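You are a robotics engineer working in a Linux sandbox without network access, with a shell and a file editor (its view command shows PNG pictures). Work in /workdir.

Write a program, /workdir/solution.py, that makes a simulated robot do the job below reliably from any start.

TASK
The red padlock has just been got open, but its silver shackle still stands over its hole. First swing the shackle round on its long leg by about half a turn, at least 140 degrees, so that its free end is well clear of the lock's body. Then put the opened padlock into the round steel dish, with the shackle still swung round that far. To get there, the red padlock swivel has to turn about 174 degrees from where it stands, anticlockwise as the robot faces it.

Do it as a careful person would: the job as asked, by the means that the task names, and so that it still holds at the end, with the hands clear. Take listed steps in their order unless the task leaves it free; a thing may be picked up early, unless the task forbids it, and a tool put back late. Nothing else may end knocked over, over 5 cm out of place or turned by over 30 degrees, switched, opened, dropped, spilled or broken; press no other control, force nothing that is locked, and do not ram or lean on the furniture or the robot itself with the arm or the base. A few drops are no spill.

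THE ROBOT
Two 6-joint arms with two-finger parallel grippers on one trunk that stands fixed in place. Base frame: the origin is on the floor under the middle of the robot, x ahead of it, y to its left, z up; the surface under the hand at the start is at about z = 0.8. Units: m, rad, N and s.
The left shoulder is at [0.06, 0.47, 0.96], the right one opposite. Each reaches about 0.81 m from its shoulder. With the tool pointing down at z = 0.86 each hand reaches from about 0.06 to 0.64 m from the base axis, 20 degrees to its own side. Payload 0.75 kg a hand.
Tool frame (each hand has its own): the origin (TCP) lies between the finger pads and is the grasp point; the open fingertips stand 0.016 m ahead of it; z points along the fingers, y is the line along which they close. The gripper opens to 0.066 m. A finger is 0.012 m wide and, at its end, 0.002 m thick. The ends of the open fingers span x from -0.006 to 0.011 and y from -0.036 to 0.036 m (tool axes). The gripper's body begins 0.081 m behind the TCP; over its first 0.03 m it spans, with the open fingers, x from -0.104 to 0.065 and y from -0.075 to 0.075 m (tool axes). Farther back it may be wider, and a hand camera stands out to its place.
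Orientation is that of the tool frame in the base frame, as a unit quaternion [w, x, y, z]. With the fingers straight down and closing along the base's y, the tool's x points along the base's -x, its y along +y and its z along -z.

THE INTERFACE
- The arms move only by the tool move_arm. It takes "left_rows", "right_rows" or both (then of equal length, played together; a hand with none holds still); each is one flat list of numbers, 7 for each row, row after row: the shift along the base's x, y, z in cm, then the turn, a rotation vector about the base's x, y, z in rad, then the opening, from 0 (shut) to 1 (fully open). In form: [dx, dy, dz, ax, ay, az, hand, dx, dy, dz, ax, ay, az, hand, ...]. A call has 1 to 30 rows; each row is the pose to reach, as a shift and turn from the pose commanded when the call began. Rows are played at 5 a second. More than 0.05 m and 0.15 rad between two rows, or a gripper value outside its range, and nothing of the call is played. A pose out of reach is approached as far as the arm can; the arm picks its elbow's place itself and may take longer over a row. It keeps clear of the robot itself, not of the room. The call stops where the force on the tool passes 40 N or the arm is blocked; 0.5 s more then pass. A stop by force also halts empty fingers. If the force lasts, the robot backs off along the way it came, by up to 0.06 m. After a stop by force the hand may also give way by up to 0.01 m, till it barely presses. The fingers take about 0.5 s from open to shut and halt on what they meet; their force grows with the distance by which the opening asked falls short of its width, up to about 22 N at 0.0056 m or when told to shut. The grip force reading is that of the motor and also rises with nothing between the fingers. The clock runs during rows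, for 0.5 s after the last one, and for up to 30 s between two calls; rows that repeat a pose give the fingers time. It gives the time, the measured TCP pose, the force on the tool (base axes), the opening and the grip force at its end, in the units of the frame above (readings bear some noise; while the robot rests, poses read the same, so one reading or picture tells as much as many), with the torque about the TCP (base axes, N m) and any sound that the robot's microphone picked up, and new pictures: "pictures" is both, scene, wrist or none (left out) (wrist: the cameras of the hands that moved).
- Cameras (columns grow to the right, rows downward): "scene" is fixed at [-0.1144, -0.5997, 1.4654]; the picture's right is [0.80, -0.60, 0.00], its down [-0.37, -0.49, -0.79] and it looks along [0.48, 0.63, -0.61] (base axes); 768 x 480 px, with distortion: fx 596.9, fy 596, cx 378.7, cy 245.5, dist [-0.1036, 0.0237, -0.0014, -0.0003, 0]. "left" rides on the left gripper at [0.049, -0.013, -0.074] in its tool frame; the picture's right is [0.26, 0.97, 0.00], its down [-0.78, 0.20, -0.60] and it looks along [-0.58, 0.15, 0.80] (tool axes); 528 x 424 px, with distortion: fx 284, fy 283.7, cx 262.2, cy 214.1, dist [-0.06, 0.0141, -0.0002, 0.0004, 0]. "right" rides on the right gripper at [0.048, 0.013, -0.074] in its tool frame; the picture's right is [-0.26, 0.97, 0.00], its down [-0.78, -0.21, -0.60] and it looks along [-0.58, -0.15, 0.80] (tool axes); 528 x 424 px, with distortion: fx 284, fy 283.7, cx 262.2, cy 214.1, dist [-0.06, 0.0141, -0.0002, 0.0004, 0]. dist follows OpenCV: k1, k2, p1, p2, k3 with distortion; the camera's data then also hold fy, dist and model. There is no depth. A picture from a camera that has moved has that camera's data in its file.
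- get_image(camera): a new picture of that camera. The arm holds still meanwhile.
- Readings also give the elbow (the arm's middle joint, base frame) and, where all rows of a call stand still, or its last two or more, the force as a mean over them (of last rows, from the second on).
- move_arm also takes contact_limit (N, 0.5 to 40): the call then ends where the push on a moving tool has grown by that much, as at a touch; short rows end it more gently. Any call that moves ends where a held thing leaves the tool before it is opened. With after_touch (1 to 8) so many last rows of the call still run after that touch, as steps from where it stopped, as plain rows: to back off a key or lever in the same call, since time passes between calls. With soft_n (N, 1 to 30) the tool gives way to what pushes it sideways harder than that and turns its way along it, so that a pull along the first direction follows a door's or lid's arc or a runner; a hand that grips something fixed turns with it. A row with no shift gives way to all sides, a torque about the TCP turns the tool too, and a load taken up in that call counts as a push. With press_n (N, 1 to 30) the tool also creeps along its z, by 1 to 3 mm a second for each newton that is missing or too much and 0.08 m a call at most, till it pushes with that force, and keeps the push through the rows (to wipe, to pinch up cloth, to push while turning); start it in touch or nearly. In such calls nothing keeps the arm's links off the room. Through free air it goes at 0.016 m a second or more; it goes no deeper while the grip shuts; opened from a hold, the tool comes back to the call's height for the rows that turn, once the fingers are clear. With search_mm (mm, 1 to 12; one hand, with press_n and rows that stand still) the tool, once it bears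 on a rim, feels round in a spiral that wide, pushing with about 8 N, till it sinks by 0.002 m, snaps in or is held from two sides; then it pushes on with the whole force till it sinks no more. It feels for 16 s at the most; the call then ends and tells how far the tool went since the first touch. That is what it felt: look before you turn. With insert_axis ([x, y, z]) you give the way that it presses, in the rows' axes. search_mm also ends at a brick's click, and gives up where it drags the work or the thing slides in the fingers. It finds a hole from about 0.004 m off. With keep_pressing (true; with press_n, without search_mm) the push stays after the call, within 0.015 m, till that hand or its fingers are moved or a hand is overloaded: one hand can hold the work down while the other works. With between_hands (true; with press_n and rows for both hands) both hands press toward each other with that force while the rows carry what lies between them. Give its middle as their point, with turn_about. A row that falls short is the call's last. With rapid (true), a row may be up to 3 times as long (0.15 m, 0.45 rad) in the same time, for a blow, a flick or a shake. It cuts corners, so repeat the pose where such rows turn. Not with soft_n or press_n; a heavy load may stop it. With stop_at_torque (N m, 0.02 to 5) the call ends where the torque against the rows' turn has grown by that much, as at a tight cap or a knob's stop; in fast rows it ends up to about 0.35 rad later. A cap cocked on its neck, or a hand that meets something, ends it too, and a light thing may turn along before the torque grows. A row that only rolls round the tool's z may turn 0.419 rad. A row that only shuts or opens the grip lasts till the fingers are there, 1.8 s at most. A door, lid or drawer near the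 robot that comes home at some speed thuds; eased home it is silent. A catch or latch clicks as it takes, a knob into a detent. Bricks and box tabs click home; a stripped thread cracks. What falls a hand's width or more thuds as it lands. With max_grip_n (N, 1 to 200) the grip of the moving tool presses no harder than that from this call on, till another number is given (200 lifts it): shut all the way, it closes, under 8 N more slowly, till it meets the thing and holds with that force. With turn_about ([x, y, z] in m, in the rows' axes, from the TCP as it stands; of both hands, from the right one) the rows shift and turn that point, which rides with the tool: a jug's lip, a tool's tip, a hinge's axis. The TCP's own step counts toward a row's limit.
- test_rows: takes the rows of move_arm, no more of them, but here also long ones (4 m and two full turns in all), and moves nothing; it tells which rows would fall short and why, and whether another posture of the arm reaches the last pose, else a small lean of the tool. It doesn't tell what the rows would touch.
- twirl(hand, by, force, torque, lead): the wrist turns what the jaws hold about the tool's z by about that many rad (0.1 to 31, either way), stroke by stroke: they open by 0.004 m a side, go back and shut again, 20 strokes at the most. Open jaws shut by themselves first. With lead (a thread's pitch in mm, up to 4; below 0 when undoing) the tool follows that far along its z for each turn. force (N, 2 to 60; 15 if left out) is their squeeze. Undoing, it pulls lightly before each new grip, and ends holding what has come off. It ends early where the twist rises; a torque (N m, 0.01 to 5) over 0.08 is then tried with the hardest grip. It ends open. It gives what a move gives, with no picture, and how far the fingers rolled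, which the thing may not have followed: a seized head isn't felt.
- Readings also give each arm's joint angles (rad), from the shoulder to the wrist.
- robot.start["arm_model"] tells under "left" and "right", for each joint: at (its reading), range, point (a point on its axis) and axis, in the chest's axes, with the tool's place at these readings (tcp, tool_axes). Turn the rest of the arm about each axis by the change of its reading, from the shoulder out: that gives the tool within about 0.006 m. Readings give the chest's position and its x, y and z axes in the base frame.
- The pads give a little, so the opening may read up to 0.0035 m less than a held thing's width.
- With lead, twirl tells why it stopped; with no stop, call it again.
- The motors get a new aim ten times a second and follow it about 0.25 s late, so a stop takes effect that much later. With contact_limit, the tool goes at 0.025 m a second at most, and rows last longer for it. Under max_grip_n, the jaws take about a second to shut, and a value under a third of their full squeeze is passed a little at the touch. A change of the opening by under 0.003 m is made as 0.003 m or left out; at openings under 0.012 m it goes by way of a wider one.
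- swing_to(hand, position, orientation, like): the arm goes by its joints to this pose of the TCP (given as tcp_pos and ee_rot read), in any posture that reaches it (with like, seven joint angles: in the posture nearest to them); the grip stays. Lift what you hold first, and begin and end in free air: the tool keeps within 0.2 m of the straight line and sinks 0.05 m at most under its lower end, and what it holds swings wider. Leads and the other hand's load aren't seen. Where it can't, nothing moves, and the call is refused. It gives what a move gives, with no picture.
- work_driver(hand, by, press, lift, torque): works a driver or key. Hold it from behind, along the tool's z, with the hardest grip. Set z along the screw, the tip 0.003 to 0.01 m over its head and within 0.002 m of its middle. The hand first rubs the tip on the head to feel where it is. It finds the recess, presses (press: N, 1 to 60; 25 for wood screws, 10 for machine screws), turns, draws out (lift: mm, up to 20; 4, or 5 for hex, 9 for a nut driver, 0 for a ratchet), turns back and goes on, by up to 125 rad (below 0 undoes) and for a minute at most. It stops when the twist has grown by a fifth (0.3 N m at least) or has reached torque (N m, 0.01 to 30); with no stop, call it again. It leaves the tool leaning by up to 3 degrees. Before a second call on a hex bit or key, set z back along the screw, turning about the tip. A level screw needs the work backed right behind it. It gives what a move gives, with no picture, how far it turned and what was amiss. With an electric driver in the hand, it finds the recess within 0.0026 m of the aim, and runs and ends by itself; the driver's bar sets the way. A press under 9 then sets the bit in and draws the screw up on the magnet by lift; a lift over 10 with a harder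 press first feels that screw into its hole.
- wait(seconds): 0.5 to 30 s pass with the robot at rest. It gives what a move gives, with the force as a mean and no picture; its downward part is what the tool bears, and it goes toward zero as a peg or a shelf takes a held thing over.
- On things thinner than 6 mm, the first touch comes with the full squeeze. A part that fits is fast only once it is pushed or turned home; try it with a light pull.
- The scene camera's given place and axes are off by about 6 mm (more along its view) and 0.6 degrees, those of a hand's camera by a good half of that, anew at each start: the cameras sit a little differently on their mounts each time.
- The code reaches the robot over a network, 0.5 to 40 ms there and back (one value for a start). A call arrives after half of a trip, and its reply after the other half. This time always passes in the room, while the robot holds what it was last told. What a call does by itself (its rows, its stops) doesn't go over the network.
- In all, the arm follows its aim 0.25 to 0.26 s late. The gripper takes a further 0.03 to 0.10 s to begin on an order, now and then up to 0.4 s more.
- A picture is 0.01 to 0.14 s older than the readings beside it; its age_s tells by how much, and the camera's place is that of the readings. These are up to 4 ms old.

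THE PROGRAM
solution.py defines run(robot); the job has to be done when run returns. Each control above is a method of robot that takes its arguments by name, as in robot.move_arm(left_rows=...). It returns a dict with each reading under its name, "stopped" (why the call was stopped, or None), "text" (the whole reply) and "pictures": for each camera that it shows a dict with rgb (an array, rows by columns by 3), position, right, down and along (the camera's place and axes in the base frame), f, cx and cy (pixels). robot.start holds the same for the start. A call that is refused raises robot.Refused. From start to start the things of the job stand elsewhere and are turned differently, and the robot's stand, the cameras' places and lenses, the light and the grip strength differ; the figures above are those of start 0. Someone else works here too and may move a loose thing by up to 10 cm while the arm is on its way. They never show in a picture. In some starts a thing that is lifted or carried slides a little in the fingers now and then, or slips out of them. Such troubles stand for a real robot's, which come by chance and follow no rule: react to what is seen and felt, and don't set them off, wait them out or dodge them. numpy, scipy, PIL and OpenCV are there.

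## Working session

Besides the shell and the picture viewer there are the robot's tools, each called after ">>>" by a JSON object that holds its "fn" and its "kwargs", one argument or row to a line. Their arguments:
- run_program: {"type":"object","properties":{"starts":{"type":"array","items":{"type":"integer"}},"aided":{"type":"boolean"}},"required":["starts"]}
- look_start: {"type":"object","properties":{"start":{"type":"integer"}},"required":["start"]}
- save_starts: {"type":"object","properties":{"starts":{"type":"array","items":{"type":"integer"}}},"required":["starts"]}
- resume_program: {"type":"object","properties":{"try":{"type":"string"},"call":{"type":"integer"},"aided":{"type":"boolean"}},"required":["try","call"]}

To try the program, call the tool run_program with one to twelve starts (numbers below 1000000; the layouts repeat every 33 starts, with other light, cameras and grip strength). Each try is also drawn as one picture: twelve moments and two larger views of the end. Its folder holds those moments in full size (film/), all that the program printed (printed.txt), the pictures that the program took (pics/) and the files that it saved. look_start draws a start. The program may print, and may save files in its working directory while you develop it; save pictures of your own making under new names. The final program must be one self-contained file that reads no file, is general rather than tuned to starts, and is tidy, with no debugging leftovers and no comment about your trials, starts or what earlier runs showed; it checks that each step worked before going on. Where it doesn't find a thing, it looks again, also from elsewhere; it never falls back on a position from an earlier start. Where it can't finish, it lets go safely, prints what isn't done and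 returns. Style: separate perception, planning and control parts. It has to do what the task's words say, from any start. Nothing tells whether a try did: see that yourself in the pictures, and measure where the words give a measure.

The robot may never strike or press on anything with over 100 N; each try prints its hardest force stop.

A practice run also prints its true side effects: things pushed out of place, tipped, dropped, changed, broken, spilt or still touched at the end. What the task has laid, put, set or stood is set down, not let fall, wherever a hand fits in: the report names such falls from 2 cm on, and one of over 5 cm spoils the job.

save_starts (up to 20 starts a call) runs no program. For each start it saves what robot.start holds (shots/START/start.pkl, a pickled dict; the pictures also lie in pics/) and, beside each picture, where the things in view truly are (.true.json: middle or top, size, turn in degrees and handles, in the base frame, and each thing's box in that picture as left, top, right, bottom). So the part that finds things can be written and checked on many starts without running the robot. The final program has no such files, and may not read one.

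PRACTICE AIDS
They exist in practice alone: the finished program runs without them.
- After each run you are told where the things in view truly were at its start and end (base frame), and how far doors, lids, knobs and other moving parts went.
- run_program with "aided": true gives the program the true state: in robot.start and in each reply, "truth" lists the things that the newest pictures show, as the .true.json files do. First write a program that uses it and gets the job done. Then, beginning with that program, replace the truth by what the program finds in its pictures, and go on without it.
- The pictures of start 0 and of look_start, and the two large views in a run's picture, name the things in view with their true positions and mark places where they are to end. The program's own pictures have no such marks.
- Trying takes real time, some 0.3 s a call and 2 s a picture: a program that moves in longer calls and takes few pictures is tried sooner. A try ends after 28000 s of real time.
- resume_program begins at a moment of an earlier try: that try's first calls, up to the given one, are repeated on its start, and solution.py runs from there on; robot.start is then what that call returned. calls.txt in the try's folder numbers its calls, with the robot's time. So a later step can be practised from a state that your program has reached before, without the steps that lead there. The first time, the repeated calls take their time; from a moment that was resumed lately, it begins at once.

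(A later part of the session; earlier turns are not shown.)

View /workdir/runs/027_start57/film.png

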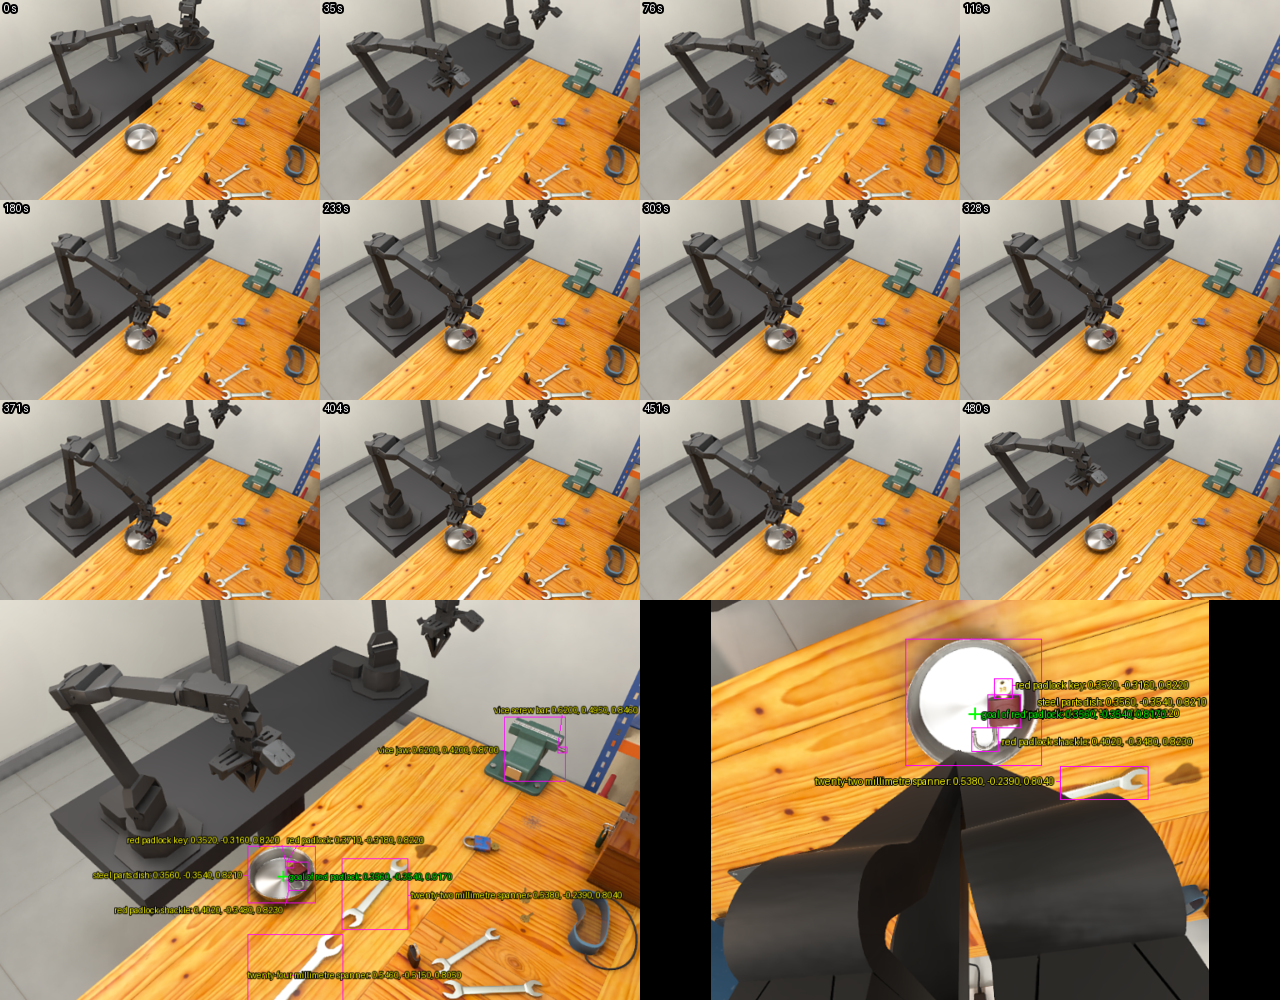

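```bash
cd /workdir && cat src/a_geometry.py; for s in 37 64 40; do echo == $s; awk '/harness/{f=1} f' runs/027_start$s/trace.txt | cut -c1-170 | grep "lying_lock\|plan_freeing\|grasp cost\|Looking\|advance/free" | head -48; done
```

```text
"""Swing the red padlock's shackle round by half a turn and lay the lock in the steel dish.

One hand holds the lock by its sides, a little above the bench, while the shut fingers of
the other push the shackle round its long leg. The lock is then laid in the dish; where the
holding hand can't do the next step, the lock is set down and taken again. Every step is
guided and checked by fitting a model of the lock to the hand cameras' pictures.

The lock's frame has its origin in the middle of the body, x towards the shackle and y
towards the hole of the short leg. The swing is the shackle's turn about x, from the hole.
"""
from collections import namedtuple
from copy import copy
from functools import lru_cache
from itertools import product

import cv2
import numpy as np
from scipy.spatial.transform import Rotation

# ----------------------------------------------------------------------------------------
# Shapes and frames
# ----------------------------------------------------------------------------------------

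DEG = np.pi / 180
BENCH_Z = 0.8
WORK_AREA = (0.12, -0.6), (0.7, 0.38)  # corners of the part of the bench that is searched

HALF_LENGTH, HALF_WIDTH, HALF_THICKNESS = 0.0165, 0.019, 0.0075
BODY_ROUNDNESS = 3.0  # exponent of the body's cross-section
LEG_Y = 0.0125  # the legs' distance from the lock's middle
ARCH_X = 0.0335  # where the legs pass into the arch
WIRE_RADIUS = 0.003
KEY_X, KEY_RADIUS = -0.028, 0.0105

DISH_RADIUS, DISH_HEIGHT = 0.073, 0.042
DISH_FLOOR_RADIUS, DISH_FLOOR_HEIGHT = 0.061, 0.014
DISH_DEPTH = DISH_HEIGHT - DISH_FLOOR_HEIGHT

FULL_GAP = 0.066
FINGERTIP = np.array([0.003, 0.0, 0.016])  # middle of the fingertips, tool frame
FINGERTIP_HALF_WIDTH = 0.005
# Corners of a finger's outline as its hand's camera sees it; y counts from the pad.
FINGER_OUTLINE = np.array([[0.0120, 0.0193, -0.014], [0.0084, -0.0001, 0.016],
                           [-0.0021, -0.0001, 0.016], [-0.0124, 0.0026, -0.014]])
SHUT_FINGERS = np.vstack([(FINGER_OUTLINE + [0, 0.001, 0]) * [1, side, 1] for side in (-1, 1)])


def turn(vector):
    return cv2.Rodrigues(np.array(vector, float))[0]


def turn_between(start, end):
    return Rotation.from_matrix(end @ start.T).as_rotvec()


def wrapped(angle):
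    return (angle + np.pi) % (2 * np.pi) - np.pi


class Pose:
    """A place p and axes R. `a @ b` chains two poses, `a @ points` maps points."""

    def __init__(self, p=(0, 0, 0), R=np.eye(3)):
        self.p, self.R = np.array(p, float), np.array(R, float)

    def __matmul__(self, other):
        if isinstance(other, Pose):
            return Pose(self.p + self.R @ other.p, self.R @ other.R)
        return np.asarray(other) @ self.R.T + self.p

    def inverse(self):
        return Pose(-self.R.T @ self.p, self.R.T)

    def shifted(self, shift):
        return Pose(self.p + shift, self.R)

    def raised(self, height):
        return self.shifted([0, 0, height])

    def backed(self, distance):
        return self.shifted(-distance * self.R[:, 2])

    def nudged(self, change):
        return Pose(self.p + change[:3], turn(change[3:6]) @ self.R)

    def towards(self, other, share):
        return self.nudged(share * np.r_[other.p - self.p, turn_between(self.R, other.R)])

    @property
    def heading(self):
        return np.arctan2(self.R[1, 0], self.R[0, 0])


TURNED_OVER = Pose(R=np.diag([1, -1, -1]))
END_FOR_END = Pose(R=np.diag([-1, -1, 1]))
ON_EDGE = Pose(R=turn([90 * DEG, 0, 0]))


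def level(place, heading):
    return Pose(place, turn([0, 0, heading]))


def is_on_edge(pose):
    return abs(pose.R[2, 1]) > 0.7


def ways_round(pose):
    """The poses of the lock in which its body takes up the same room."""
    return [pose @ end @ face for end in (Pose(), END_FOR_END) for face in (Pose(), TURNED_OVER)]


def ring(count):
    angles = np.linspace(0, 2 * np.pi, count, endpoint=False)
    return np.c_[np.cos(angles), np.sin(angles), np.zeros(count)]


def body_section(x):
    unit = ring(40)[:, :2]
    section = np.sign(unit) * np.abs(unit) ** (2 / BODY_ROUNDNESS)
    return np.c_[np.full(len(unit), x), section * [HALF_WIDTH, HALF_THICKNESS]]


END_FACE = body_section(HALF_LENGTH)
BODY = np.vstack([END_FACE, body_section(-HALF_LENGTH)])
KEY = [KEY_X, 0, 0] + KEY_RADIUS * ring(12)


def round_long_leg(x, radius, angle):
    return np.stack(np.broadcast_arrays(
        x, radius * np.cos(angle) - LEG_Y, radius * np.sin(angle)), -1)


def shackle(swing):
    """Points along the middle of the wire, from the long leg's root to the free end."""
    arch = np.linspace(0, np.pi, 12)
    leg = np.linspace(HALF_LENGTH + 0.005, ARCH_X, 5)[:-1]
    x = np.r_[leg, ARCH_X + LEG_Y * np.sin(arch), leg[::-1]]
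    radius = LEG_Y * np.r_[np.zeros(4), 1 - np.cos(arch), np.full(4, 2)]
    return round_long_leg(x, radius, swing)


== 37
Looking again, as the harness let go at r 0.065.
   [28] find_lying_lock: p[ 307.7 -157.7  814.2] x[0.87 0.5  0.01] z[-0.01  0.01  1.  ] phi 125 b 0.50 w 0.26 (0.4s)
   grasp cost inf None None None
   [30] plan_freeing: cost 0.0 right None p[ 5.6 -5.1 19.5] x[-0.71 -0.71  0.  ] z[ 0.  0. -1.] (0.1s)
   [30] follow_lying_lock: p[ 309.6 -153.8  819.5] x[0.86 0.51 0.05] z[-0.04 -0.03  1.  ] phi 141 b 0.67 w 0.58 (0.1s)
134 advance/free right n2 p[ 315. -159.  889.] err[-0.2 -0.2  0.3][-0.   0.  -0.2] F[2. 2. 7.] gap 0.0638 
   [31] follow_lying_lock: p[ 307.8 -154.6  820.9] x[0.86 0.51 0.02] z[-0.01 -0.01  1.  ] phi 140 b 0.61 w 0.11 (0.1s)
139 advance/free right n3 p[ 313. -159.  844.] err[-0.2  0.7  3.5][0.2 0.2 0. ] F[ 5.  4. 15.] gap 0.0 
140 advance/free right n5 p[ 331. -194.  840.] err[ 0.6  1.  -0.6][0.2 0.2 0.2] F[10. 12. -4.] gap 0.0 
   [34] find_lying_lock: p[ 308.2 -148.2  822.7] x[0.85 0.52 0.05] z[-0.05 -0.02  1.  ] phi 140 b 0.71 w 0.18 (0.4s)
   grasp cost inf None None None
   [36] plan_freeing: cost 0.0 right None p[ 4.7 -5.5 19.5] x[-0.71 -0.71  0.  ] z[ 0.  0. -1.] (0.1s)
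   [36] follow_lying_lock: p[ 312.1 -153.2  817.1] x[0.86 0.51 0.09] z[-0.09 -0.03  1.  ] phi 142 b 0.76 w 0.77 (0.1s)
154 advance/free right n3 p[ 317. -158.  887.] err[-0.   0.8  0.5][-0.2  0.1  0. ] F[1. 3. 6.] gap 0.0638 
   [37] follow_lying_lock: p[ 307.7 -154.6  820.3] x[-0.86 -0.51 -0.03] z[ 0.02  0.02 -1.  ] phi -79 b 0.57 w 0.49 (0.1s)
Looking again, as the lock is not where it was.
   [40] find_lying_lock: p[ 321.3 -154.7  798.6] x[-0.89 -0.42  0.16] z[ 0.17 -0.    0.98] phi 142 b 0.71 w 0.56 (0.4s)
   grasp cost 0.9 right 0.064 p[-0.4  0.  10.2] x[ 0.97  0.   -0.26] z[-0.26  0.   -0.97]
   [42] follow_lying_lock: p[ 308.9 -154.9  819.9] x[-0.85 -0.52 -0.06] z[-0.06 -0.03  1.  ] phi 142 b 0.87 w 0.28 (0.1s)
   [43] follow_lying_lock: p[ 305.4 -150.1  822.6] x[0.85 0.53 0.04] z[-0.05 -0.    1.  ] phi 148 b 0.77 w 0.29 (0.1s)
Looking again, as the lock is not where it was.
   [46] find_lying_lock: p[ 308.6 -146.8  823.1] x[0.85 0.52 0.07] z[-0.07 -0.02  1.  ] phi 141 b 0.79 w 0.18 (0.4s)
   grasp cost inf None None None
   [48] plan_freeing: cost 0.0 right None p[ 4.7 -5.5 19.5] x[-0.71 -0.71  0.  ] z[ 0.  0. -1.] (0.1s)
   [48] follow_lying_lock: p[ 311.7 -153.6  818.1] x[0.86 0.51 0.09] z[-0.09 -0.03  1.  ] phi 141 b 0.84 w 0.75 (0.1s)
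188 advance/free right n3 p[ 315. -158.  887.] err[-1.1  0.5 -0.7][-0.   0.1  0. ] F[1. 3. 6.] gap 0.0638 
   [49] follow_lying_lock: p[ 307.5 -154.8  820.4] x[-0.86 -0.5  -0.03] z[-0.02 -0.03  1.  ] phi 21 b 0.64 w 0.49 (0.1s)
Looking again, as the lock is not where it was.
   [52] find_lying_lock: p[ 307.7 -153.5  821.9] x[-0.86 -0.51 -0.03] z[-0.03 -0.01  1.  ] phi 126 b 0.61 w 0.52 (0.4s)
   grasp cost inf None None None
   [54] plan_freeing: cost 0.0 right None p[ 5.9 -4.9 19.5] x[-0.71 -0.71  0.  ] z[ 0.  0. -1.] (0.1s)
   [54] follow_lying_lock: p[ 311.8 -153.7  817. ] x[0.86 0.51 0.07] z[-0.08 -0.01  1.  ] phi 142 b 0.71 w 0.67 (0.1s)
Looking again, as the lock is not where it was.
   [57] find_lying_lock: p[ 323.3 -156.4  797.1] x[-0.9  -0.4   0.18] z[ 0.2  -0.    0.98] phi 144 b 0.77 w 0.50 (0.4s)
   grasp cost 0.9 right 0.064 p[-0.4  0.  10.2] x[ 0.97  0.   -0.26] z[-0.26  0.   -0.97]
   [59] follow_lying_lock: p[ 308.  -156.1  820.6] x[-0.84 -0.53 -0.06] z[-0.03 -0.05  1.  ] phi 150 b 0.57 w 0.14 (0.1s)
   [60] follow_lying_lock: p[ 306.1 -150.6  822.1] x[0.85 0.52 0.04] z[-0.04 -0.01  1.  ] phi 147 b 0.76 w 0.34 (0.1s)
Looking again, as the lock is not where it was.
   [63] find_lying_lock: p[ 308.5 -147.3  822.6] x[0.85 0.52 0.08] z[-0.08 -0.01  1.  ] phi 141 b 0.81 w 0.18 (0.4s)
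   grasp cost inf None None None
   [65] plan_freeing: cost 0.0 right None p[ 4.6 -5.5 19.5] x[-0.71 -0.71  0.  ] z[ 0.  0. -1.] (0.1s)
   [65] follow_lying_lock: p[ 312.1 -153.1  816.9] x[0.86 0.51 0.1 ] z[-0.1  -0.02  0.99] phi 142 b 0.76 w 0.81 (0.1s)
230 advance/free right n3 p[ 316. -159.  885.] err[-1.1 -0.9 -1.3][-0.2  0.4 -0.1] F[1. 2. 6.] gap 0.0638 
   [66] follow_lying_lock: p[ 307.5 -154.7  820.1] x[-0.86 -0.51 -0.03] z[-0.02 -0.01  1.  ] phi 17 b 0.59 w 0.50 (0.1s)
Looking again, as the lock is not where it was.
   [69] find_lying_lock: p[ 310.4 -148.   811.6] x[0.86 0.49 0.1 ] z[ 0.07  0.07 -0.99] phi -146 b 0.61 w 0.25 (0.5s)
   grasp cost inf None None None
   [71] plan_freeing: cost 0.0 right None p[ 5.  -5.3 19.5] x[-0.71 -0.71  0.  ] z[ 0.  0. -1.] (0.1s)
== 64
Looking again, as the harness let go at r 0.065.
   [20] find_lying_lock: p[368.2 -96.4 826.2] x[ 0.99  0.16 -0.  ] z[ 0.01 -0.08  1.  ] phi 129 b 0.54 w 0.55 (0.6s)
   grasp cost inf None None None
   [22] plan_freeing: cost 0.0 right None p[ 4.1 -5.6 19.5] x[-0.71 -0.71  0.  ] z[ 0.  0. -1.] (0.1s)
   [22] follow_lying_lock: p[364.1 -96.9 824.8] x[-0.99 -0.17  0.02] z[-0.02  0.   -1.  ] phi -53 b 0.59 w 0.64 (0.2s)
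Looking again, as the lock is not where it was.
   [25] find_lying_lock: p[ 364.8 -100.6  824.2] x[0.99 0.16 0.  ] z[ 0.   -0.02  1.  ] phi 151 b 0.66 w 0.35 (0.6s)
   grasp cost inf None None None
   [27] plan_freeing: cost 0.0 right None p[ 3.6 -5.7 19.5] x[-0.71 -0.71  0.  ] z[ 0.  0. -1.] (0.1s)
   [27] follow_lying_lock: p[365.9 -96.5 819.9] x[0.98 0.17 0.11] z[-0.1  -0.03  0.99] phi 148 b 0.64 w 0.37 (0.2s)
114 advance/free right n3 p[ 373. -101.  889.] err[ 3.1  1.1 -0.1][0.4 0.  0.3] F[2. 3. 6.] gap 0.064 
   [28] follow_lying_lock: p[370.3 -98.9 813.3] x[0.98 0.18 0.06] z[-0.04 -0.07  1.  ] phi 120 b 0.66 w 0.30 (0.7s)
120 advance/free right n3 p[ 376. -104.  846.] err[ 2.6  0.3 13.6][ 0.4 -1.  -0.1] F[-2. -3. 22.] gap 0.0 
122 advance/free right n6 p[ 382. -144.  834.] err[ 0.6 -0.2  1.4][ 0.2 -0.2  0. ] F[14. 14. -5.] gap 0.0 
   [31] find_lying_lock: p[ 381.4 -126.5  821.1] x[ 0.96  0.26 -0.05] z[0.04 0.07 1.  ] phi 166 b 0.57 w 0.40 (0.4s)
   grasp cost inf None None None
   [33] plan_freeing: cost 0.0 right None p[ 2.7 -5.9 19.5] x[-0.71 -0.71  0.  ] z[ 0.  0. -1.] (0.1s)
   [33] follow_lying_lock: p[ 370.5 -100.7  821.5] x[0.98 0.15 0.11] z[ 0.11  0.05 -0.99] phi -171 b 0.67 w 0.17 (0.5s)
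146 advance/free right n3 p[ 372. -107.  892.] err[-1.7 -0.4  1. ][-0.1 -0.1 -0.2] F[2. 2. 6.] gap 0.0644 
   [34] follow_lying_lock: p[ 369.3 -104.8  821.5] x[0.98 0.17 0.03] z[-0.02 -0.05  1.  ] phi 141 b 0.73 w 0.47 (0.1s)
151 advance/free right n3 p[ 373. -110.  847.] err[1.4 0.6 5.6][ 0.2 -0.3  0. ] F[-3. -3. 14.] gap 0.0 
153 advance/free right n7 p[ 375. -158.  844.] err[-0.2  1.1  2.8][ 0.4 -0.1  0. ] F[ 6.  7. -6.] gap 0.0 
   [37] find_lying_lock: p[ 370.4 -106.7  823.5] x[0.99 0.16 0.01] z[-0.   -0.05  1.  ] phi 137 b 0.79 w 0.19 (0.4s)
   grasp cost inf None None None
   [39] plan_freeing: cost 0.0 right None p[ 3.  -5.8 19.5] x[-0.71 -0.71  0.  ] z[ 0.  0. -1.] (0.1s)
   [39] follow_lying_lock: p[ 368.9 -104.5  821.3] x[0.98 0.16 0.12] z[-0.12 -0.05  0.99] phi 149 b 0.77 w 0.36 (0.1s)
167 advance/free right n3 p[ 372. -111.  893.] err[ 0.4 -0.4  1.8][ 0.5 -0.3  0.2] F[3. 2. 6.] gap 0.0637 
   [40] follow_lying_lock: p[ 370.2 -107.2  821.5] x[0.99 0.17 0.03] z[-0.02 -0.05  1.  ] phi 143 b 0.77 w 0.43 (0.1s)
172 advance/free right n3 p[ 374. -113.  846.] err[0.7 0.5 5.4][ 0.2 -0.3  0.2] F[ 3.  5. 16.] gap 0.0 
174 advance/free right n5 p[ 378. -145.  842.] err[1.5 1.3 1. ][ 0.4 -0.3  0.2] F[11. 12. -2.] gap 0.0 
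   [43] find_lying_lock: p[ 370.8 -118.7  819.6] x[ 0.98  0.2  -0.01] z[ 0.02 -0.06  1.  ] phi 157 b 0.90 w 0.44 (0.4s)
   grasp cost 2.2 right 0.05 p[-1.6  0.  10.1] x[ 0.99  0.   -0.14] z[-0.14  0.   -0.99]
   [45] follow_lying_lock: p[ 372.5 -116.5  825.5] x[ 0.98  0.19 -0.01] z[ 0.02 -0.05  1.  ] phi 169 b 0.66 w 0.48 (0.1s)
   [46] follow_lying_lock: p[ 363.9 -116.3  812.8] x[ 0.98  0.18 -0.01] z[ 0.02 -0.03  1.  ] phi 103 b 0.60 w 0.35 (0.1s)
   [47] follow_lying_lock: p[ 366.8 -119.2  817. ] x[ 0.98  0.19 -0.07] z[ 0.07 -0.    1.  ] phi 110 b 0.56 w 0.44 (0.1s)
   [48] follow_lying_lock: p[ 369.2 -120.3  822.4] x[0.99 0.11 0.13] z[-0.13 -0.07  0.99] phi 97 b 0.59 w 0.52 (0.1s)
   [58] follow_lying_lock: p[ 385.9 -140.5  824.3] x[-0.69 -0.72  0.01] z[ 0.04 -0.03  1.  ] phi 172 b 0.81 w 0.65 (0.1s)
== 40
Looking again, as the harness let go at r 0.065.
   [29] find_lying_lock: p[ 370.3 -164.1  820.5] x[ 1.   -0.    0.07] z[-0.07  0.06  1.  ] phi 111 b 0.64 w 0.11 (0.4s)
   grasp cost inf None None None
   [31] plan_freeing: cost 0.0 right None p[ 2.6 -5.9 19.5] x[-0.71 -0.71  0.  ] z[ 0.  0. -1.] (0.1s)
   [31] follow_lying_lock: p[ 369.5 -162.   819.5] x[ 1.   -0.   -0.03] z[-0.03 -0.02 -1.  ] phi 176 b 0.47 w 0.49 (0.1s)
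136 advance/free right n3 p[ 372. -169.  888.] err[-0.4 -1.2 -0.6][ 0.1  0.2 -0.4] F[2. 1. 5.] gap 0.0641 
   [32] follow_lying_lock: p[ 370.9 -159.3  809.9] x[ 1.    0.01 -0.01] z[-0.01 -0.01 -1.  ] phi -150 b 0.39 w 0.34 (0.5s)
141 advance/free right n3 p[ 376. -162.  842.] err[ 2.1  2.8 12.6][ 1.  -0.7 -0.2] F[-1. -0. 26.] gap 0.0 
143 advance/free right n6 p[ 376. -203.  830.] err[0.6 2.1 0.1][ 0.1 -0.1 -0.2] F[11. 10. -6.] gap 0.0 
   [35] find_lying_lock: p[ 372.4 -159.   818.7] x[ 1.   -0.    0.05] z[-0.05  0.07  1.  ] phi -165 b 0.60 w 0.58 (0.4s)
   grasp cost inf None None None
   [37] plan_freeing: cost 0.0 right None p[ 2.3 -5.9 19.5] x[-0.71 -0.71  0.  ] z[ 0.  0. -1.] (0.1s)
   [37] follow_lying_lock: p[ 375.2 -160.9  810.3] x[ 1.   -0.01 -0.01] z[-0.01 -0.02 -1.  ] phi -177 b 0.40 w 0.49 (0.5s)
156 advance/free right n3 p[ 377. -166.  880.] err[-0.2  0.7 -0.3][-0.1 -0.  -0.1] F[2. 1. 6.] gap 0.0637 
   [38] follow_lying_lock: p[ 372.2 -159.   813.1] x[ 1.   -0.    0.01] z[ 0.01 -0.03 -1.  ] phi -171 b 0.40 w 0.39 (0.5s)
161 advance/free right n3 p[ 376. -163.  842.] err[1.6 1.7 9.2][ 0.5 -0.5 -0.1] F[ 2. -1. 20.] gap 0.0 
163 advance/free right n6 p[ 376. -204.  833.] err[0.3 1.7 0.7][ 0.2  0.2 -0.1] F[12. 11. -4.] gap 0.0 
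   [41] find_lying_lock: p[ 380.1 -171.   804.3] x[-0.99  0.09  0.07] z[ 0.06 -0.07  1.  ] phi 145 b 0.69 w 0.47 (0.4s)
   grasp cost 1.9 right 0.05 p[-0.4  0.  10.2] x[ 0.97  0.   -0.26] z[-0.26  0.   -0.97]
   [43] follow_lying_lock: p[ 372.3 -159.2  817.3] x[1.   0.01 0.06] z[-0.06  0.05  1.  ] phi 145 b 0.71 w 0.42 (0.1s)
Looking again, as the lock is not where it was.
   [46] find_lying_lock: p[ 375.9 -159.1  820.2] x[ 1.   -0.    0.05] z[-0.05  0.04  1.  ] phi 145 b 0.77 w 0.46 (0.5s)
   grasp cost inf None None None
   [48] plan_freeing: cost 0.0 right None p[ 1.2 -5.8 19.5] x[-0.71 -0.71  0.  ] z[ 0.  0. -1.] (0.1s)
   [48] follow_lying_lock: p[ 374.4 -161.9  814. ] x[ 1.   -0.02  0.04] z[-0.04  0.03  1.  ] phi 152 b 0.59 w 0.48 (0.1s)
199 advance/free right n3 p[ 376. -168.  884.] err[ 0.9 -0.2  0.4][-0.4 -0.   0.2] F[2. 1. 6.] gap 0.0637 
   [49] follow_lying_lock: p[ 372.8 -159.2  812.4] x[ 1.   -0.    0.01] z[ 0.01 -0.01 -1.  ] phi -171 b 0.41 w 0.34 (0.5s)
204 advance/free right n3 p[ 376. -163.  842.] err[ 1.6  2.  10. ][ 0.7 -0.3 -0.1] F[ 1.  1. 24.] gap 0.0 
206 advance/free right n6 p[ 369. -202.  832.] err[-0.6  0.5 -0.1][0.1 0.  0. ] F[12. 11. -4.] gap 0.0 
   [52] find_lying_lock: p[ 372.6 -163.2  811.7] x[ 1.    0.01 -0.03] z[ 0.03 -0.01  1.  ] phi -165 b 0.70 w 0.36 (0.4s)
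   grasp cost inf None None None
   [54] plan_freeing: cost 0.0 right None p[ 1.5 -5.9 19.5] x[-0.71 -0.71  0.  ] z[ 0.  0. -1.] (0.1s)
   [54] follow_lying_lock: p[ 375.4 -166.6  817.8] x[ 0.99 -0.03  0.13] z[-0.13  0.05  0.99] phi 179 b 0.67 w 0.57 (0.1s)
221 advance/free right n2 p[ 378. -172.  889.] err[1.5 0.5 1.9][ 0.  -0.1  0.4] F[1. 2. 6.] gap 0.0641 
   [55] follow_lying_lock: p[ 374.1 -164.8  816.6] x[ 1.   -0.01  0.1 ] z[-0.1   0.04  0.99] phi 153 b 0.57 w 0.28 (0.1s)
225 advance/free right n3 p[ 376. -170.  842.] err[0.5 0.2 5.7][ 0.5 -0.3 -0.1] F[-0. -2. 14.] gap 0.0 
227 advance/free right n5 p[ 370. -206.  835.] err[-2.8  0.8 -0.8][ 0.1  0.2 -0.2] F[12. 10. -4.] gap 0.0 
   [58] find_lying_lock: p[ 371.2 -168.4  815.1] x[ 1.   -0.02  0.01] z[-0.01  0.    1.  ] phi -150 b 0.79 w 0.45 (0.4s)
   grasp cost inf None None None
   [60] plan_freeing: cost 0.0 right None p[ 1.8 -5.9 19.5] x[-0.71 -0.71  0.  ] z[ 0.  0. -1.] (0.1s)
   [60] follow_lying_lock: p[ 375.4 -168.5  816.7] x[ 0.99 -0.03  0.11] z[-0.1   0.01  0.99] phi 153 b 0.67 w 0.47 (0.1s)
243 advance/free right n2 p[ 374. -176.  886.] err[-2.7 -1.4 -0.3][-0.   0.6  0.2] F[1. 2. 5.] gap 0.0637 
   [61] follow_lying_lock: p[ 372.7 -166.5  817.3] x[ 0.99 -0.03  0.12] z[-0.12  0.05  0.99] phi 153 b 0.57 w 0.35 (0.1s)
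248 advance/free right n3 p[ 375. -172.  842.] err[0.6 0.5 5.3][ 0.3 -0.1 -0.1] F[-1. -3. 12.] gap 0.0 
249 advance/free right n5 p[ 372. -208.  835.] err[-0.9 -0.3 -1.8][-0.   0.  -0.1] F[11. 11. -5.] gap 0.0 
   [64] find_lying_lock: p[ 377.5 -172.3  820. ] x[ 1.   -0.03  0.03] z[ 0.03 -0.02 -1.  ] phi -145 b 0.79 w 0.28 (0.4s)
   grasp cost 2.0 right 0.05 p[-1.6  0.  10.1] x[ 0.99  0.   -0.14] z[-0.14  0.   -0.99]
   [66] follow_lying_lock: p[ 373.3 -172.4  818.1] x[ 1.   -0.03  0.03] z[-0.03  0.01  1.  ] phi 174 b 0.71 w 0.42 (0.1s)
```

```bash
cd /workdir && cat src/b_perception.py
```

```text
# ----------------------------------------------------------------------------------------
# Perception
# ----------------------------------------------------------------------------------------

FINGER_BRIGHTNESS = 160  # the fingers show darker than this
SWINGS = np.arange(-180, 180, 8) * DEG
# How far a fit may stray from its start: in place, in turn and in swing.
LYING_SPREAD = [0.02, 0.02, 0.01, 0.06, 0.06, 0.3, 0.3]
HELD_SPREAD = [0.005, 0.001, 0.005, 0.05, 0.2, 0.02, 0.3]
END_SPREAD = [0.01, 0.005, 0.005, 0.1, 0.01, 0.01]

# body and wire: how well the picture bears out the body's outline and the shackle.
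Sighting = namedtuple('Sighting', 'pose swing body wire')
Ridges = namedtuple('Ridges', 'pixels normals radius misses clarity seen')


def camera_pose(picture):
    axes = np.array([picture['right'], picture['down'], picture['along']]).T
    return Pose(picture['position'], Rotation.from_matrix(axes).as_matrix())


class View:
    """A picture with its lens and the pose of its camera."""

    def __init__(self, picture, pose=None):
        self.pose = pose or camera_pose(picture)
        self.focal = np.array([picture['f'], picture.get('fy', picture['f'])], float)
        self.centre = np.array([picture['cx'], picture['cy']], float)
        self.distortion = np.array(picture.get('dist', np.zeros(5)), float)
        self.rgb = cv2.GaussianBlur(np.asarray(picture['rgb'], np.float32), (0, 0), 0.6)
        self.size = np.array(self.rgb.shape[1::-1])

    def carried_by(self, pose):
        """The same picture, with the camera's pose given in another frame."""
        view = copy(self)
        view.pose = pose
        return view

    def project(self, points):
        local = (points - self.pose.p) @ self.pose.R
        flat = np.clip(local[..., :2] / np.maximum(local[..., 2:], 1e-6), -3, 3)
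        x, y = flat[..., 0], flat[..., 1]
        k1, k2, p1, p2, k3 = self.distortion
        r = x * x + y * y
        bent = np.stack([x * k + 2 * p1 * x * y + p2 * (r + 2 * x * x),
                         y * k + 2 * p2 * x * y + p1 * (r + 2 * y * y)], -1)
        return bent * self.focal + self.centre

    def ray(self, pixel):
        flat = ((pixel - self.centre) / self.focal).reshape(1, 1, 2)
        flat = cv2.undistortPoints(flat, np.eye(3), self.distortion).ravel()
        return self.pose.R @ np.r_[flat, 1]

    def pixels_per_metre(self, points):
        return self.focal[0] / np.maximum((points - self.pose.p) @ self.pose.R[:, 2], 0.01)

    def shows(self, pixels, border=0):
        return ((pixels >= border) & (pixels <= self.size - 1 - border)).all(-1)

    def colours(self, pixels):
        grid = np.float32(pixels).reshape(-1, pixels.shape[-2], 2)
        found = cv2.remap(self.rgb, grid, None, cv2.INTER_LINEAR,
                          borderMode=cv2.BORDER_REPLICATE)
        return found.reshape(*pixels.shape[:-1], 3)

    def profiles(self, pixels, normals, offsets):
        """Colours along each pixel's normal."""
        return self.colours(pixels[:, None] + offsets[..., None] * normals[:, None])


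def ramp(value, low, high):
    return np.clip((value - low) / (high - low), 0, 1)


def chroma(rgb):
    total = rgb.sum(-1) + 15
    return (rgb[..., 0] - rgb[..., 1]) / total, (rgb[..., 1] - rgb[..., 2]) / total


def redness(rgb):
    red, yellow = chroma(rgb)
    return ramp(np.minimum(red - 2.2 * yellow, red - 0.04), 0.01, 0.06) * (rgb[..., 0] > 32)


def woodness(rgb):
    red, yellow = chroma(rgb)
    return ramp(yellow, 0.07, 0.13) * ramp(red, 0.0, 0.04) * ramp(rgb[..., 0], 55, 80)


def steelness(rgb):
    return ramp(np.hypot(*chroma(rgb)), 0.14, 0.08) * ramp(rgb.max(-1), 55, 95)


def sideways(directions):
    normals = np.c_[directions[:, 1], -directions[:, 0]]
    return normals / (np.linalg.norm(normals, axis=1, keepdims=True) + 1e-9)


def peak_middle(offsets, strength, width):
    """Per row: the middle of the highest peak."""
    offsets = np.broadcast_to(offsets, strength.shape)
    peak = np.take_along_axis(offsets, strength.argmax(1)[:, None], 1)
    weight = np.maximum(strength - 0.4 * strength.max(1, keepdims=True), 0)
    weight = weight * (np.abs(offsets - peak) <= width) + 1e-9
    return (weight * offsets).sum(1) / weight.sum(1)


def improve(state, spread, pixels_of, normals, misses, weights):
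    """One Gauss-Newton step that moves model pixels along their normals by their misses."""
    pixels = pixels_of(state)
    slopes = np.array([((pixels_of(state + step) - pixels) * normals).sum(1) / 1e-5
                       for step in 1e-5 * np.eye(len(state))])
    stiffness = np.asarray(spread) ** -2.0
    return state + np.linalg.solve((slopes * weights) @ slopes.T + np.diag(stiffness),
                                   slopes @ (weights * misses) - stiffness * state)


def fit_mount(picture, mount, gap):
    """The hand camera's true pose in the tool frame, from the edges of the fingers.

    Also gives the share of these edges that were found.
    """
    points, directions = [], []
    for side in (-1, 1):
        corners = (FINGER_OUTLINE + [0, gap / 2, 0]) * [1, side, 1]
        for start, end in zip(corners, corners[1:]):
            points.append(start + np.linspace(0.15, 0.85, 10)[:, None] * (end - start))
            directions.append(np.tile(side * (start - end), (10, 1)))
    points, directions = np.vstack(points), np.vstack(directions)
    view = View(picture, mount)

    def pixels_of(state):
        view.pose = mount.nudged(state)
        return view.project(points)

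    normals = sideways(view.project(points + 0.01 * directions) - view.project(points))
    across, along = np.arange(-11, 12) / 1000, np.arange(-18, 19, 3) / 1000
    shifts = np.array(list(product(across, across, along))) @ mount.R.T
    pixels = view.project(points - shifts[:, None])
    inner, outer = (view.colours(pixels + side * normals).max(-1) for side in (-2.5, 2.5))
    contrast = np.clip(outer - inner, 0, 80) * (inner < FINGER_BRIGHTNESS)
    state = np.r_[shifts[contrast.mean(1).argmax()], 0, 0, 0]
    for reach in (5, 4, 3, 3):
        offsets = np.arange(-reach, reach + 0.1, 0.5)
        brightness = view.profiles(pixels_of(state), normals, offsets).max(-1)
        rise = np.gradient(brightness, axis=1) * (brightness[:, :1] < FINGER_BRIGHTNESS)
        misses, found = peak_middle(offsets, rise, 2), rise.max(1) > 4
        weights = 2 * found / (1 + (3 * misses / reach) ** 2)
        state = improve(state, [0.004] * 6, pixels_of, normals, misses, weights)
    return mount.nudged(state), np.mean(found & (np.abs(misses) < 0.7))


def outline(view, pose, shape, count=70):
    """Points spread along a convex shape's outline, and the outward normals in the picture."""
    pixels = view.project(pose @ shape)
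    hull = cv2.convexHull(np.float32(pixels), returnPoints=False)[:, 0]
    hull = np.r_[hull, hull[0]]
    edges = np.diff(pixels[hull], axis=0)
    way = np.r_[0, np.cumsum(np.linalg.norm(edges, axis=1) + 1e-6)]
    stops = (np.arange(count) + 0.5) / count * way[-1]
    edge = np.searchsorted(way, stops) - 1
    share = ((stops - way[edge]) / np.diff(way)[edge])[:, None]
    return shape[hull[edge]] * (1 - share) + shape[hull[edge + 1]] * share, sideways(edges[edge])


def red_edges(view, pixels, normals, reach):
    """Along each normal: where the red ends, whether it does, and the brightness beyond."""
    offsets = np.arange(-reach - 4, reach + 4.1, 0.5)
    red = np.float32(redness(view.profiles(pixels, normals, offsets)))
    red = cv2.morphologyEx(red, cv2.MORPH_CLOSE, np.ones((1, 9)))  # fills in highlights
    step = np.float32([[1] * 7 + [0] + [-1] * 7]) / 7
    fall, offsets = cv2.filter2D(red, -1, step)[:, 8:-8], offsets[8:-8]
    rough = offsets[(fall - 0.1 * np.abs(offsets) / reach).argmax(1)]
    colours = view.profiles(pixels, normals, rough[:, None] + np.arange(-4.5, 4.6, 0.5))
    outer = colours[:, -4:].mean(1)
    contrast = colours[:, :4].mean(1) - outer
    size = (contrast ** 2).sum(1) + 1e-6
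    blend = ((colours[:, 3:-3] - outer[:, None]) * contrast[:, None]).sum(-1) / size[:, None]
    found = (fall.max(1) > 0.4) & (size > 15 ** 2) & view.shows(pixels, 5)
    return rough - 3.25 + 0.5 * np.clip(blend, 0, 1).sum(1), found, outer.max(1)


def hidden_by_body(view, pose, points):
    sight = pose.inverse() @ view.pose.p - points
    sight /= np.linalg.norm(sight, axis=1, keepdims=True)
    probes = points[:, None] + np.linspace(0.003, 0.06, 20)[:, None] * sight[:, None]
    x, y, z = np.abs(probes / [HALF_LENGTH, HALF_WIDTH, HALF_THICKNESS]).T
    return ((x < 1) & (y ** BODY_ROUNDNESS + z ** BODY_ROUNDNESS < 1)).any(0)


def appearance(rgb):
    red, yellow = chroma(rgb)
    return np.stack([rgb.mean(-1) / 130, 2 * red, 4.5 * yellow], -1)


def wire_ridges(view, pose, swing, reach):
    """Across the shackle: where a stripe unlike both of its sides lies, and how clearly."""
    points = shackle(swing)
    pixels = view.project(pose @ points)
    normals = sideways(np.gradient(pixels, axis=0))
    radius = WIRE_RADIUS * view.pixels_per_metre(pose @ points)[:, None]
    count = int(np.ceil(4 * reach / radius.mean()))
    offsets = radius * np.arange(-count - 6, count + 7) / 4
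    looks = appearance(view.profiles(pixels, normals, offsets))

    def beside(quarters):
        return looks[:, 6 + quarters:looks.shape[1] - 6 + quarters]

    unlike = [[np.linalg.norm(beside(core) - beside(flank), axis=-1) for core in range(-2, 3)]
              for flank in (-6, 6)]
    strength, offsets = np.min(unlike, 0).mean(0), offsets[:, 6:-6]
    seen = view.shows(pixels, 2) & ~hidden_by_body(view, pose, points)
    return Ridges(pixels, normals, radius[:, 0], peak_middle(offsets, strength, radius),
                  ramp(strength.max(1), 0.1, 0.5) * seen, seen)


def wire_support(view, pose, swing):
    """Positive where the picture shows the shackle so; parts in line count only once."""
    ridges = wire_ridges(view, pose, swing, 0.4 * WIRE_RADIUS * view.pixels_per_metre(pose.p))
    apart = np.linalg.norm(ridges.pixels[:, None] - ridges.pixels, axis=-1)
    crowd = np.maximum(1 - apart / (2 * ridges.radius), 0).sum(1)
    return ((ridges.clarity - 0.25) * ridges.seen / crowd).sum() / 8


def red_outline(view, pose, close):
    """The body's outline as far as it is red.

    The end that faces the camera may mirror the bench and look brown. It is left out till
    the fit is close, and then its colour tells at which of its rims the red ends.
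    """
    points, normals = outline(view, pose, BODY)
    eye = pose.inverse() @ view.pose.p
    end = np.sign(eye[0]) * points[:, 0] > HALF_LENGTH - 1e-5
    if abs(eye[0]) < HALF_LENGTH + 0.1 * abs(eye[2]) or not 0 < end.mean() < 0.6:
        return points, normals
    if not close:
        return points[~end], normals[~end]
    if redness(view.colours(view.project(pose @ (points[end] * [1, 0.8, 0])))).mean() < 0.5:
        points[end, 2] = np.copysign(points[end, 2], eye[2])
    return points, normals


def fit_lock(view, pose, swing, spread, reach=12, close=False):
    """Fit the lock's pose to the body's outline, and to the shackle if a swing is given.

    spread: how far the place, the turn (both in the view's axes) and the swing may be off.
    """
    state = np.zeros(7)

    def pixels_of(state):
        model = points if swing is None else np.vstack([points, shackle(swing + state[6])])
        return view.project(pose.nudged(state) @ model)

    for stage, reach in enumerate(np.round(np.maximum(reach * 0.6 ** np.arange(7), 2))):
        now = pose.nudged(state)
        points, normals = red_outline(view, now, close or stage > 3)
        misses, found, beyond = red_edges(view, view.project(now @ points), normals, reach)
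        found &= beyond > 60  # a dark neighbour is a finger, which may hide the true edge
        body = np.mean(found & (np.abs(misses) < 1.2))
        noise = np.full(len(misses), 0.7)
        if swing is not None:
            ridges = wire_ridges(view, now, swing + state[6], reach)
            normals, misses = np.vstack([normals, ridges.normals]), np.r_[misses, ridges.misses]
            found = np.r_[found, ridges.clarity ** 2]
            noise = np.r_[noise, 0.15 * ridges.radius + 0.3]
        weights = 0.3 * found / noise ** 2 / (1 + (misses / (noise + reach / 3)) ** 2)
        state = improve(state, spread, pixels_of, normals, misses, weights)
    pose = pose.nudged(state)
    if swing is None:
        return Sighting(pose, None, body, 0.0)
    swing = wrapped(swing + state[6])
    return Sighting(pose, swing, body, wire_support(view, pose, swing))


def leg_support(view, pose):
    """Positive where the leg taken for the long one enters the body and the other doesn't."""
    if (pose.inverse() @ view.pose.p)[0] < HALF_LENGTH + 0.01:
        return 0.0
    roots = [[[HALF_LENGTH + x, leg + y, 0] for x in (0, 0.001) for y in (-0.001, 0, 0.001)]
             for leg in (-LEG_Y, LEG_Y)]
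    long, short = view.colours(view.project(pose @ roots))[..., 2].mean(1)
    return 0.2 * np.clip((long - short) / (long + short + 20) * 2, -1, 1)


def key_support(view, pose):
    """How clearly a brass disc shows where the key's head should be."""
    middle = np.array([KEY_X, 0, 0])
    rim = (KEY - middle)[KEY[:, 0] < KEY_X + 0.003]
    pixels = view.project(pose @ (middle + np.array([0.75 * rim, 1.3 * rim])))
    head, around = appearance(view.colours(pixels))
    brass = ramp(np.median(head[:, 2]), 0.3, 0.6)
    return 0.25 * brass * ramp(np.linalg.norm(head - around, axis=1), 0.1, 0.5).mean()


def rests_on_body(pose, swing):
    """Whether the shackle stays above the surface that the body lies on."""
    return (pose @ shackle(swing))[:, 2].min() > (pose @ BODY)[:, 2].min() - WIRE_RADIUS


def best_reading(view, poses, spread, last=None, possible=lambda pose, swing: True):
    """Of some poses that suit the body, the one whose shackle and key show best.

    Where the picture leaves it open, the reading stays with the last one.
    """
    def marks(pose):
        return leg_support(view, pose) + key_support(view, pose)

    def sameness(pose, swing):
        if not last or np.trace(pose.R.T @ last.pose.R) < 1:
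            return 0.0
        return 0.05 + 0.15 * ramp(abs(wrapped(swing - last.swing)), 35 * DEG, 10 * DEG)

    guesses = []
    for pose in poses:
        support, swing = max((wire_support(view, pose, swing) + sameness(pose, swing), swing)
                             for swing in SWINGS if possible(pose, swing))
        guesses.append((support + marks(pose), pose, swing))
    guesses.sort(key=lambda guess: -guess[0])
    fits = [fit_lock(view, pose, swing, spread, 4, True) for _, pose, swing in guesses[:4]]
    return max(fits, key=lambda fit: fit.body + fit.wire + marks(fit.pose) + sameness(*fit[:2]))


def red_places(view):
    """Places on the bench that show a red patch of about the lock's size, likeliest first."""
    mask = cv2.morphologyEx(np.uint8(redness(view.rgb) > 0.5), cv2.MORPH_CLOSE, np.ones((3, 3)))
    _, _, boxes, middles = cv2.connectedComponentsWithStats(mask)
    places = []
    for area, middle in zip(boxes[1:, cv2.CC_STAT_AREA], middles[1:]):
        ray = view.ray(middle)
        if area < 30 or ray[2] > -0.2:
            continue
        place = view.pose.p + ray * (BENCH_Z + HALF_THICKNESS - view.pose.p[2]) / ray[2]
        size = area / cv2.contourArea(cv2.convexHull(np.float32(view.project(place + BODY))))
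        around = view.colours(view.project(place + 0.04 * ring(24)))
        ground = np.maximum(woodness(around), steelness(around)).mean()
        on_bench = (np.clip(place[:2], *WORK_AREA) == place[:2]).all()
        if on_bench and 0.25 < size < 2.2 and ground > 0.3:
            places.append((abs(np.log(size)) - ground, place))
    return [place for _, place in sorted(places, key=lambda item: item[0])]


def find_lying_lock(view):
    """The lock on the bench or in the dish, lying any way round or on its edge, or None."""
    def reading(stance):
        fits = [fit_lock(view, level(place, heading) @ stance, None, LYING_SPREAD)
                for heading in np.arange(0, 180, 30) * DEG]
        first = max(fits, key=lambda fit: fit.body)
        across = [fit for fit in fits if abs(fit.pose.R[:, 0] @ first.pose.R[:, 0]) < 0.7]
        bodies = [first] + sorted(across, key=lambda fit: -fit.body)[:1]
        poses = [pose for fit in bodies for pose in ways_round(fit.pose)]
        return best_reading(view, poses, LYING_SPREAD, None, rests_on_body)

    for place in red_places(view)[:2]:
        flat = reading(Pose())
        sight = view.pose.p - place
        place = place + sight / sight[2] * (HALF_WIDTH - HALF_THICKNESS)
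        standing = reading(ON_EDGE)
        lock = standing if standing.body > flat.body + 0.1 else flat
        if lock.body > 0.35 and lock.wire > 0:
            return lock
    return None


def follow_lying_lock(view, last):
    """The lock at or close to where it was last seen, or None."""
    start = level(last.pose.p, last.pose.heading) @ (ON_EDGE if is_on_edge(last.pose) else Pose())
    body = fit_lock(view, start, None, LYING_SPREAD, 25)
    lock = best_reading(view, ways_round(body.pose), LYING_SPREAD, last, rests_on_body)
    return lock if lock.body > 0.45 and lock.wire > 0 else find_lying_lock(view)


def find_held_lock(view, last):
    """The lock between the fingers, for a view in the tool frame, or None."""
    starts = [last.pose.nudged(np.array([0, -last.pose.p[1], 0, 0, pitch * DEG, 0]))
              for pitch in (0, -15, 15, -35, 35)]
    fits = [fit_lock(view, start, None, HELD_SPREAD, 16, close)
            for start in starts for close in (True, False)]
    poses = [pose for fit in sorted(fits, key=lambda fit: -fit.body)[:6]
             for pose in ways_round(fit.pose)]
    lock = best_reading(view, poses, HELD_SPREAD, last)
    return lock if lock.body > 0.25 else None


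def find_end_face(view, pose):
    """A lock's pose, shifted within the plane of its red end face to where that shows, or None."""
    points, normals = outline(view, pose, END_FACE)

    def contrast(shift):
        pixels = view.project(pose @ (points + shift))
        red = redness(view.profiles(pixels, normals, np.array([-5, -2, 2, 5])))
        return (red @ [1, 1, -1, -1]).mean()

    across = np.arange(-34, 35) / 1000
    shift = max(product([0], across, across), key=contrast)
    return pose @ Pose(shift) if contrast(shift) > 0.4 else None


def find_swing(view, pose, expected):
    """The swing of a lock whose end face shows at about a pose.

    Seen along its axis the swing has no mirror image that looks the same.
    """
    state = np.zeros(6)

    def pixels_of(state):
        return view.project(pose @ Pose().nudged(state) @ points)

    for reach in (6, 4, 3, 2):
        points, normals = outline(view, pose @ Pose().nudged(state), END_FACE)
        misses, found, _ = red_edges(view, pixels_of(state), normals, reach)
        weights = 0.6 * found / (1 + (misses / (0.7 + reach / 3)) ** 2)
        state = improve(state, END_SPREAD, pixels_of, normals, misses, weights)
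    pose = pose @ Pose().nudged(state)
    return max(np.arange(-180, 180, 2) * DEG, key=lambda swing: (
        wire_support(view, pose, swing) + 0.15 * (abs(wrapped(swing - expected)) < 60 * DEG)))


def find_fingertips(before, view, tool, ray):
    """How far shut fingers that have come into view are off their pose, or None.

    The shift is sought along a ray, and a little to each side.
    """
    points, normals = outline(view, tool, SHUT_FINGERS, 120)
    front = points[:, 2] > FINGERTIP[2] - 0.02

    def contrast(shift):
        pixels = view.project(tool @ points[front] + shift)
        was, now = (woodness(each.profiles(pixels, normals[front], np.array([-3, 3])))
                    for each in (before, view))
        return np.mean(was[:, 0] * (1 - now[:, 0]) * now[:, 1] * view.shows(pixels, 3))

    shift = max((along * ray + across * tool.R[:, 1] for along in np.arange(-30, 31) / 1000
                 for across in np.arange(-7, 7.1, 0.5) / 1000), key=contrast)
    return shift if contrast(shift) > 0.2 else None


def edge_field(view, blur):
    """Per pixel: the direction across an edge with its angle doubled, longer where clearer."""
    looks = cv2.GaussianBlur(np.float32(appearance(view.rgb)), (0, 0), 0.8)
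    x, y = (cv2.Sobel(looks, -1, *order) / 8 for order in ((1, 0), (0, 1)))
    field = np.dstack([(x * x - y * y).sum(-1), (2 * x * y).sum(-1)])
    field /= (x * x + y * y).sum(-1, keepdims=True) + 0.025 ** 2
    return cv2.GaussianBlur(field, (0, 0), blur)


def dish_support(view, field, wood, floor, changes):
    """How well the rim and the floor's edge show, for some shifts and tilts of the dish."""
    def along(circle, image):
        points = floor + changes[:, None, :3] + circle
        points[..., 2] += changes[:, 3:] @ circle[:, :2].T
        pixels = np.float32(view.project(points))
        return pixels, cv2.remap(image, pixels, None, cv2.INTER_LINEAR)

    rim = DISH_RADIUS * ring(60) + [0, 0, DISH_DEPTH]
    support = -along(rim[::2] * [0.93, 0.93, 1], wood)[1].mean(1)
    for circle in (rim, DISH_FLOOR_RADIUS * ring(60)):
        pixels, edges = along(circle, field)
        run = ((np.roll(pixels, 1, 1) - np.roll(pixels, -1, 1)) @ [1, 1j]) ** 2
        support -= (edges @ [1, -1j] * run / (np.abs(run) + 1e-9)).real.mean(1)
    return support - ((changes[:, 2:] / [0.04, 0.4, 0.4]) ** 2).sum(1)


def fit_dish(view, floor):
    """The middle of the dish's floor, within a hand's width of a guess, and its support."""
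    wood = np.float32(woodness(view.rgb))
    blur = max(0.001 * view.pixels_per_metre(floor), 0.8)
    rough, fine = edge_field(view, 1.5 * blur), edge_field(view, 0.7 * blur)
    across, up = np.arange(-105, 106, 3) / 1000, [-0.006, 0, 0.006]
    grid = np.array(list(product(across, across, up, [0], [0])))
    steps = np.array(list(product((-1, 0, 1), repeat=5))) * [0.001, 0.001, 0.001, 0.015, 0.015]
    chances, fits = dish_support(view, rough, wood, floor, grid), []
    for _ in range(8):
        best = grid[chances.argmax()]
        chances[np.linalg.norm(grid[:, :2] - best[:2], axis=1) < 0.005] = -np.inf
        for field, scale in 4 * [(rough, 1)] + 3 * [(fine, 0.6)]:
            support = dish_support(view, field, wood, floor, best + scale * steps)
            best = best + scale * steps[support.argmax()]
        fits.append((floor + best[:3], support.max()))
    return max(fits, key=lambda fit: fit[1])


def steel_places(view):
    """Places on the bench where a dish-sized patch of steel shows, likeliest first."""
    cell = 0.004
    x, y = np.meshgrid(*(np.arange(low, high, cell) for low, high in zip(*WORK_AREA)))
    points = np.stack([x, y, np.full_like(x, BENCH_Z + DISH_HEIGHT)], -1)
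    pixels, sight = view.project(points), view.pose.p - points
    shown = view.shows(pixels) & (sight[..., 2] > 0.4 * np.linalg.norm(sight, axis=-1))
    steel, wood = (np.float32(kind(view.colours(pixels)) * shown) for kind in (steelness, woodness))
    steps = np.arange(-24, 25) * cell
    radius = np.hypot(steps, steps[:, None]) / DISH_RADIUS
    disc, band = np.float32(radius < 0.92), np.float32((radius > 1.08) & (radius < 1.3))
    inside = cv2.filter2D(steel - wood, -1, disc / disc.sum())
    score = np.maximum(inside, 0) * cv2.filter2D(wood, -1, band / band.sum())
    for _ in range(3):
        if score.max() > 0.03:
            best = points.reshape(-1, 3)[score.argmax()]
            score[np.linalg.norm(points - best, axis=-1) < 0.06] = 0
            yield best - [0, 0, DISH_DEPTH]


def find_dish(view, guess=None, least=0.9):
    """The middle of the dish's floor, or None; ask for less support if it is partly hidden."""
    guesses = steel_places(view) if guess is None else [guess]
    fits = [fit_dish(view, np.r_[place[:2], BENCH_Z + DISH_FLOOR_HEIGHT]) for place in guesses]
    floor, support = max(fits, key=lambda fit: fit[1], default=(None, 0))
    return np.r_[floor[:2], BENCH_Z + DISH_FLOOR_HEIGHT] if support > least else None


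def bare_share(views, place, radius):
    """The share of a round patch of the bench that some view shows as bare wood."""
    points = [place[0], place[1], BENCH_Z] + np.vstack([radius * ring(20), radius / 2 * ring(10)])
    bare = np.zeros(len(points))
    for view in views:
        pixels = view.project(points)
        bare = np.maximum(bare, woodness(view.colours(pixels)) * view.shows(pixels))
    return bare.mean()
```

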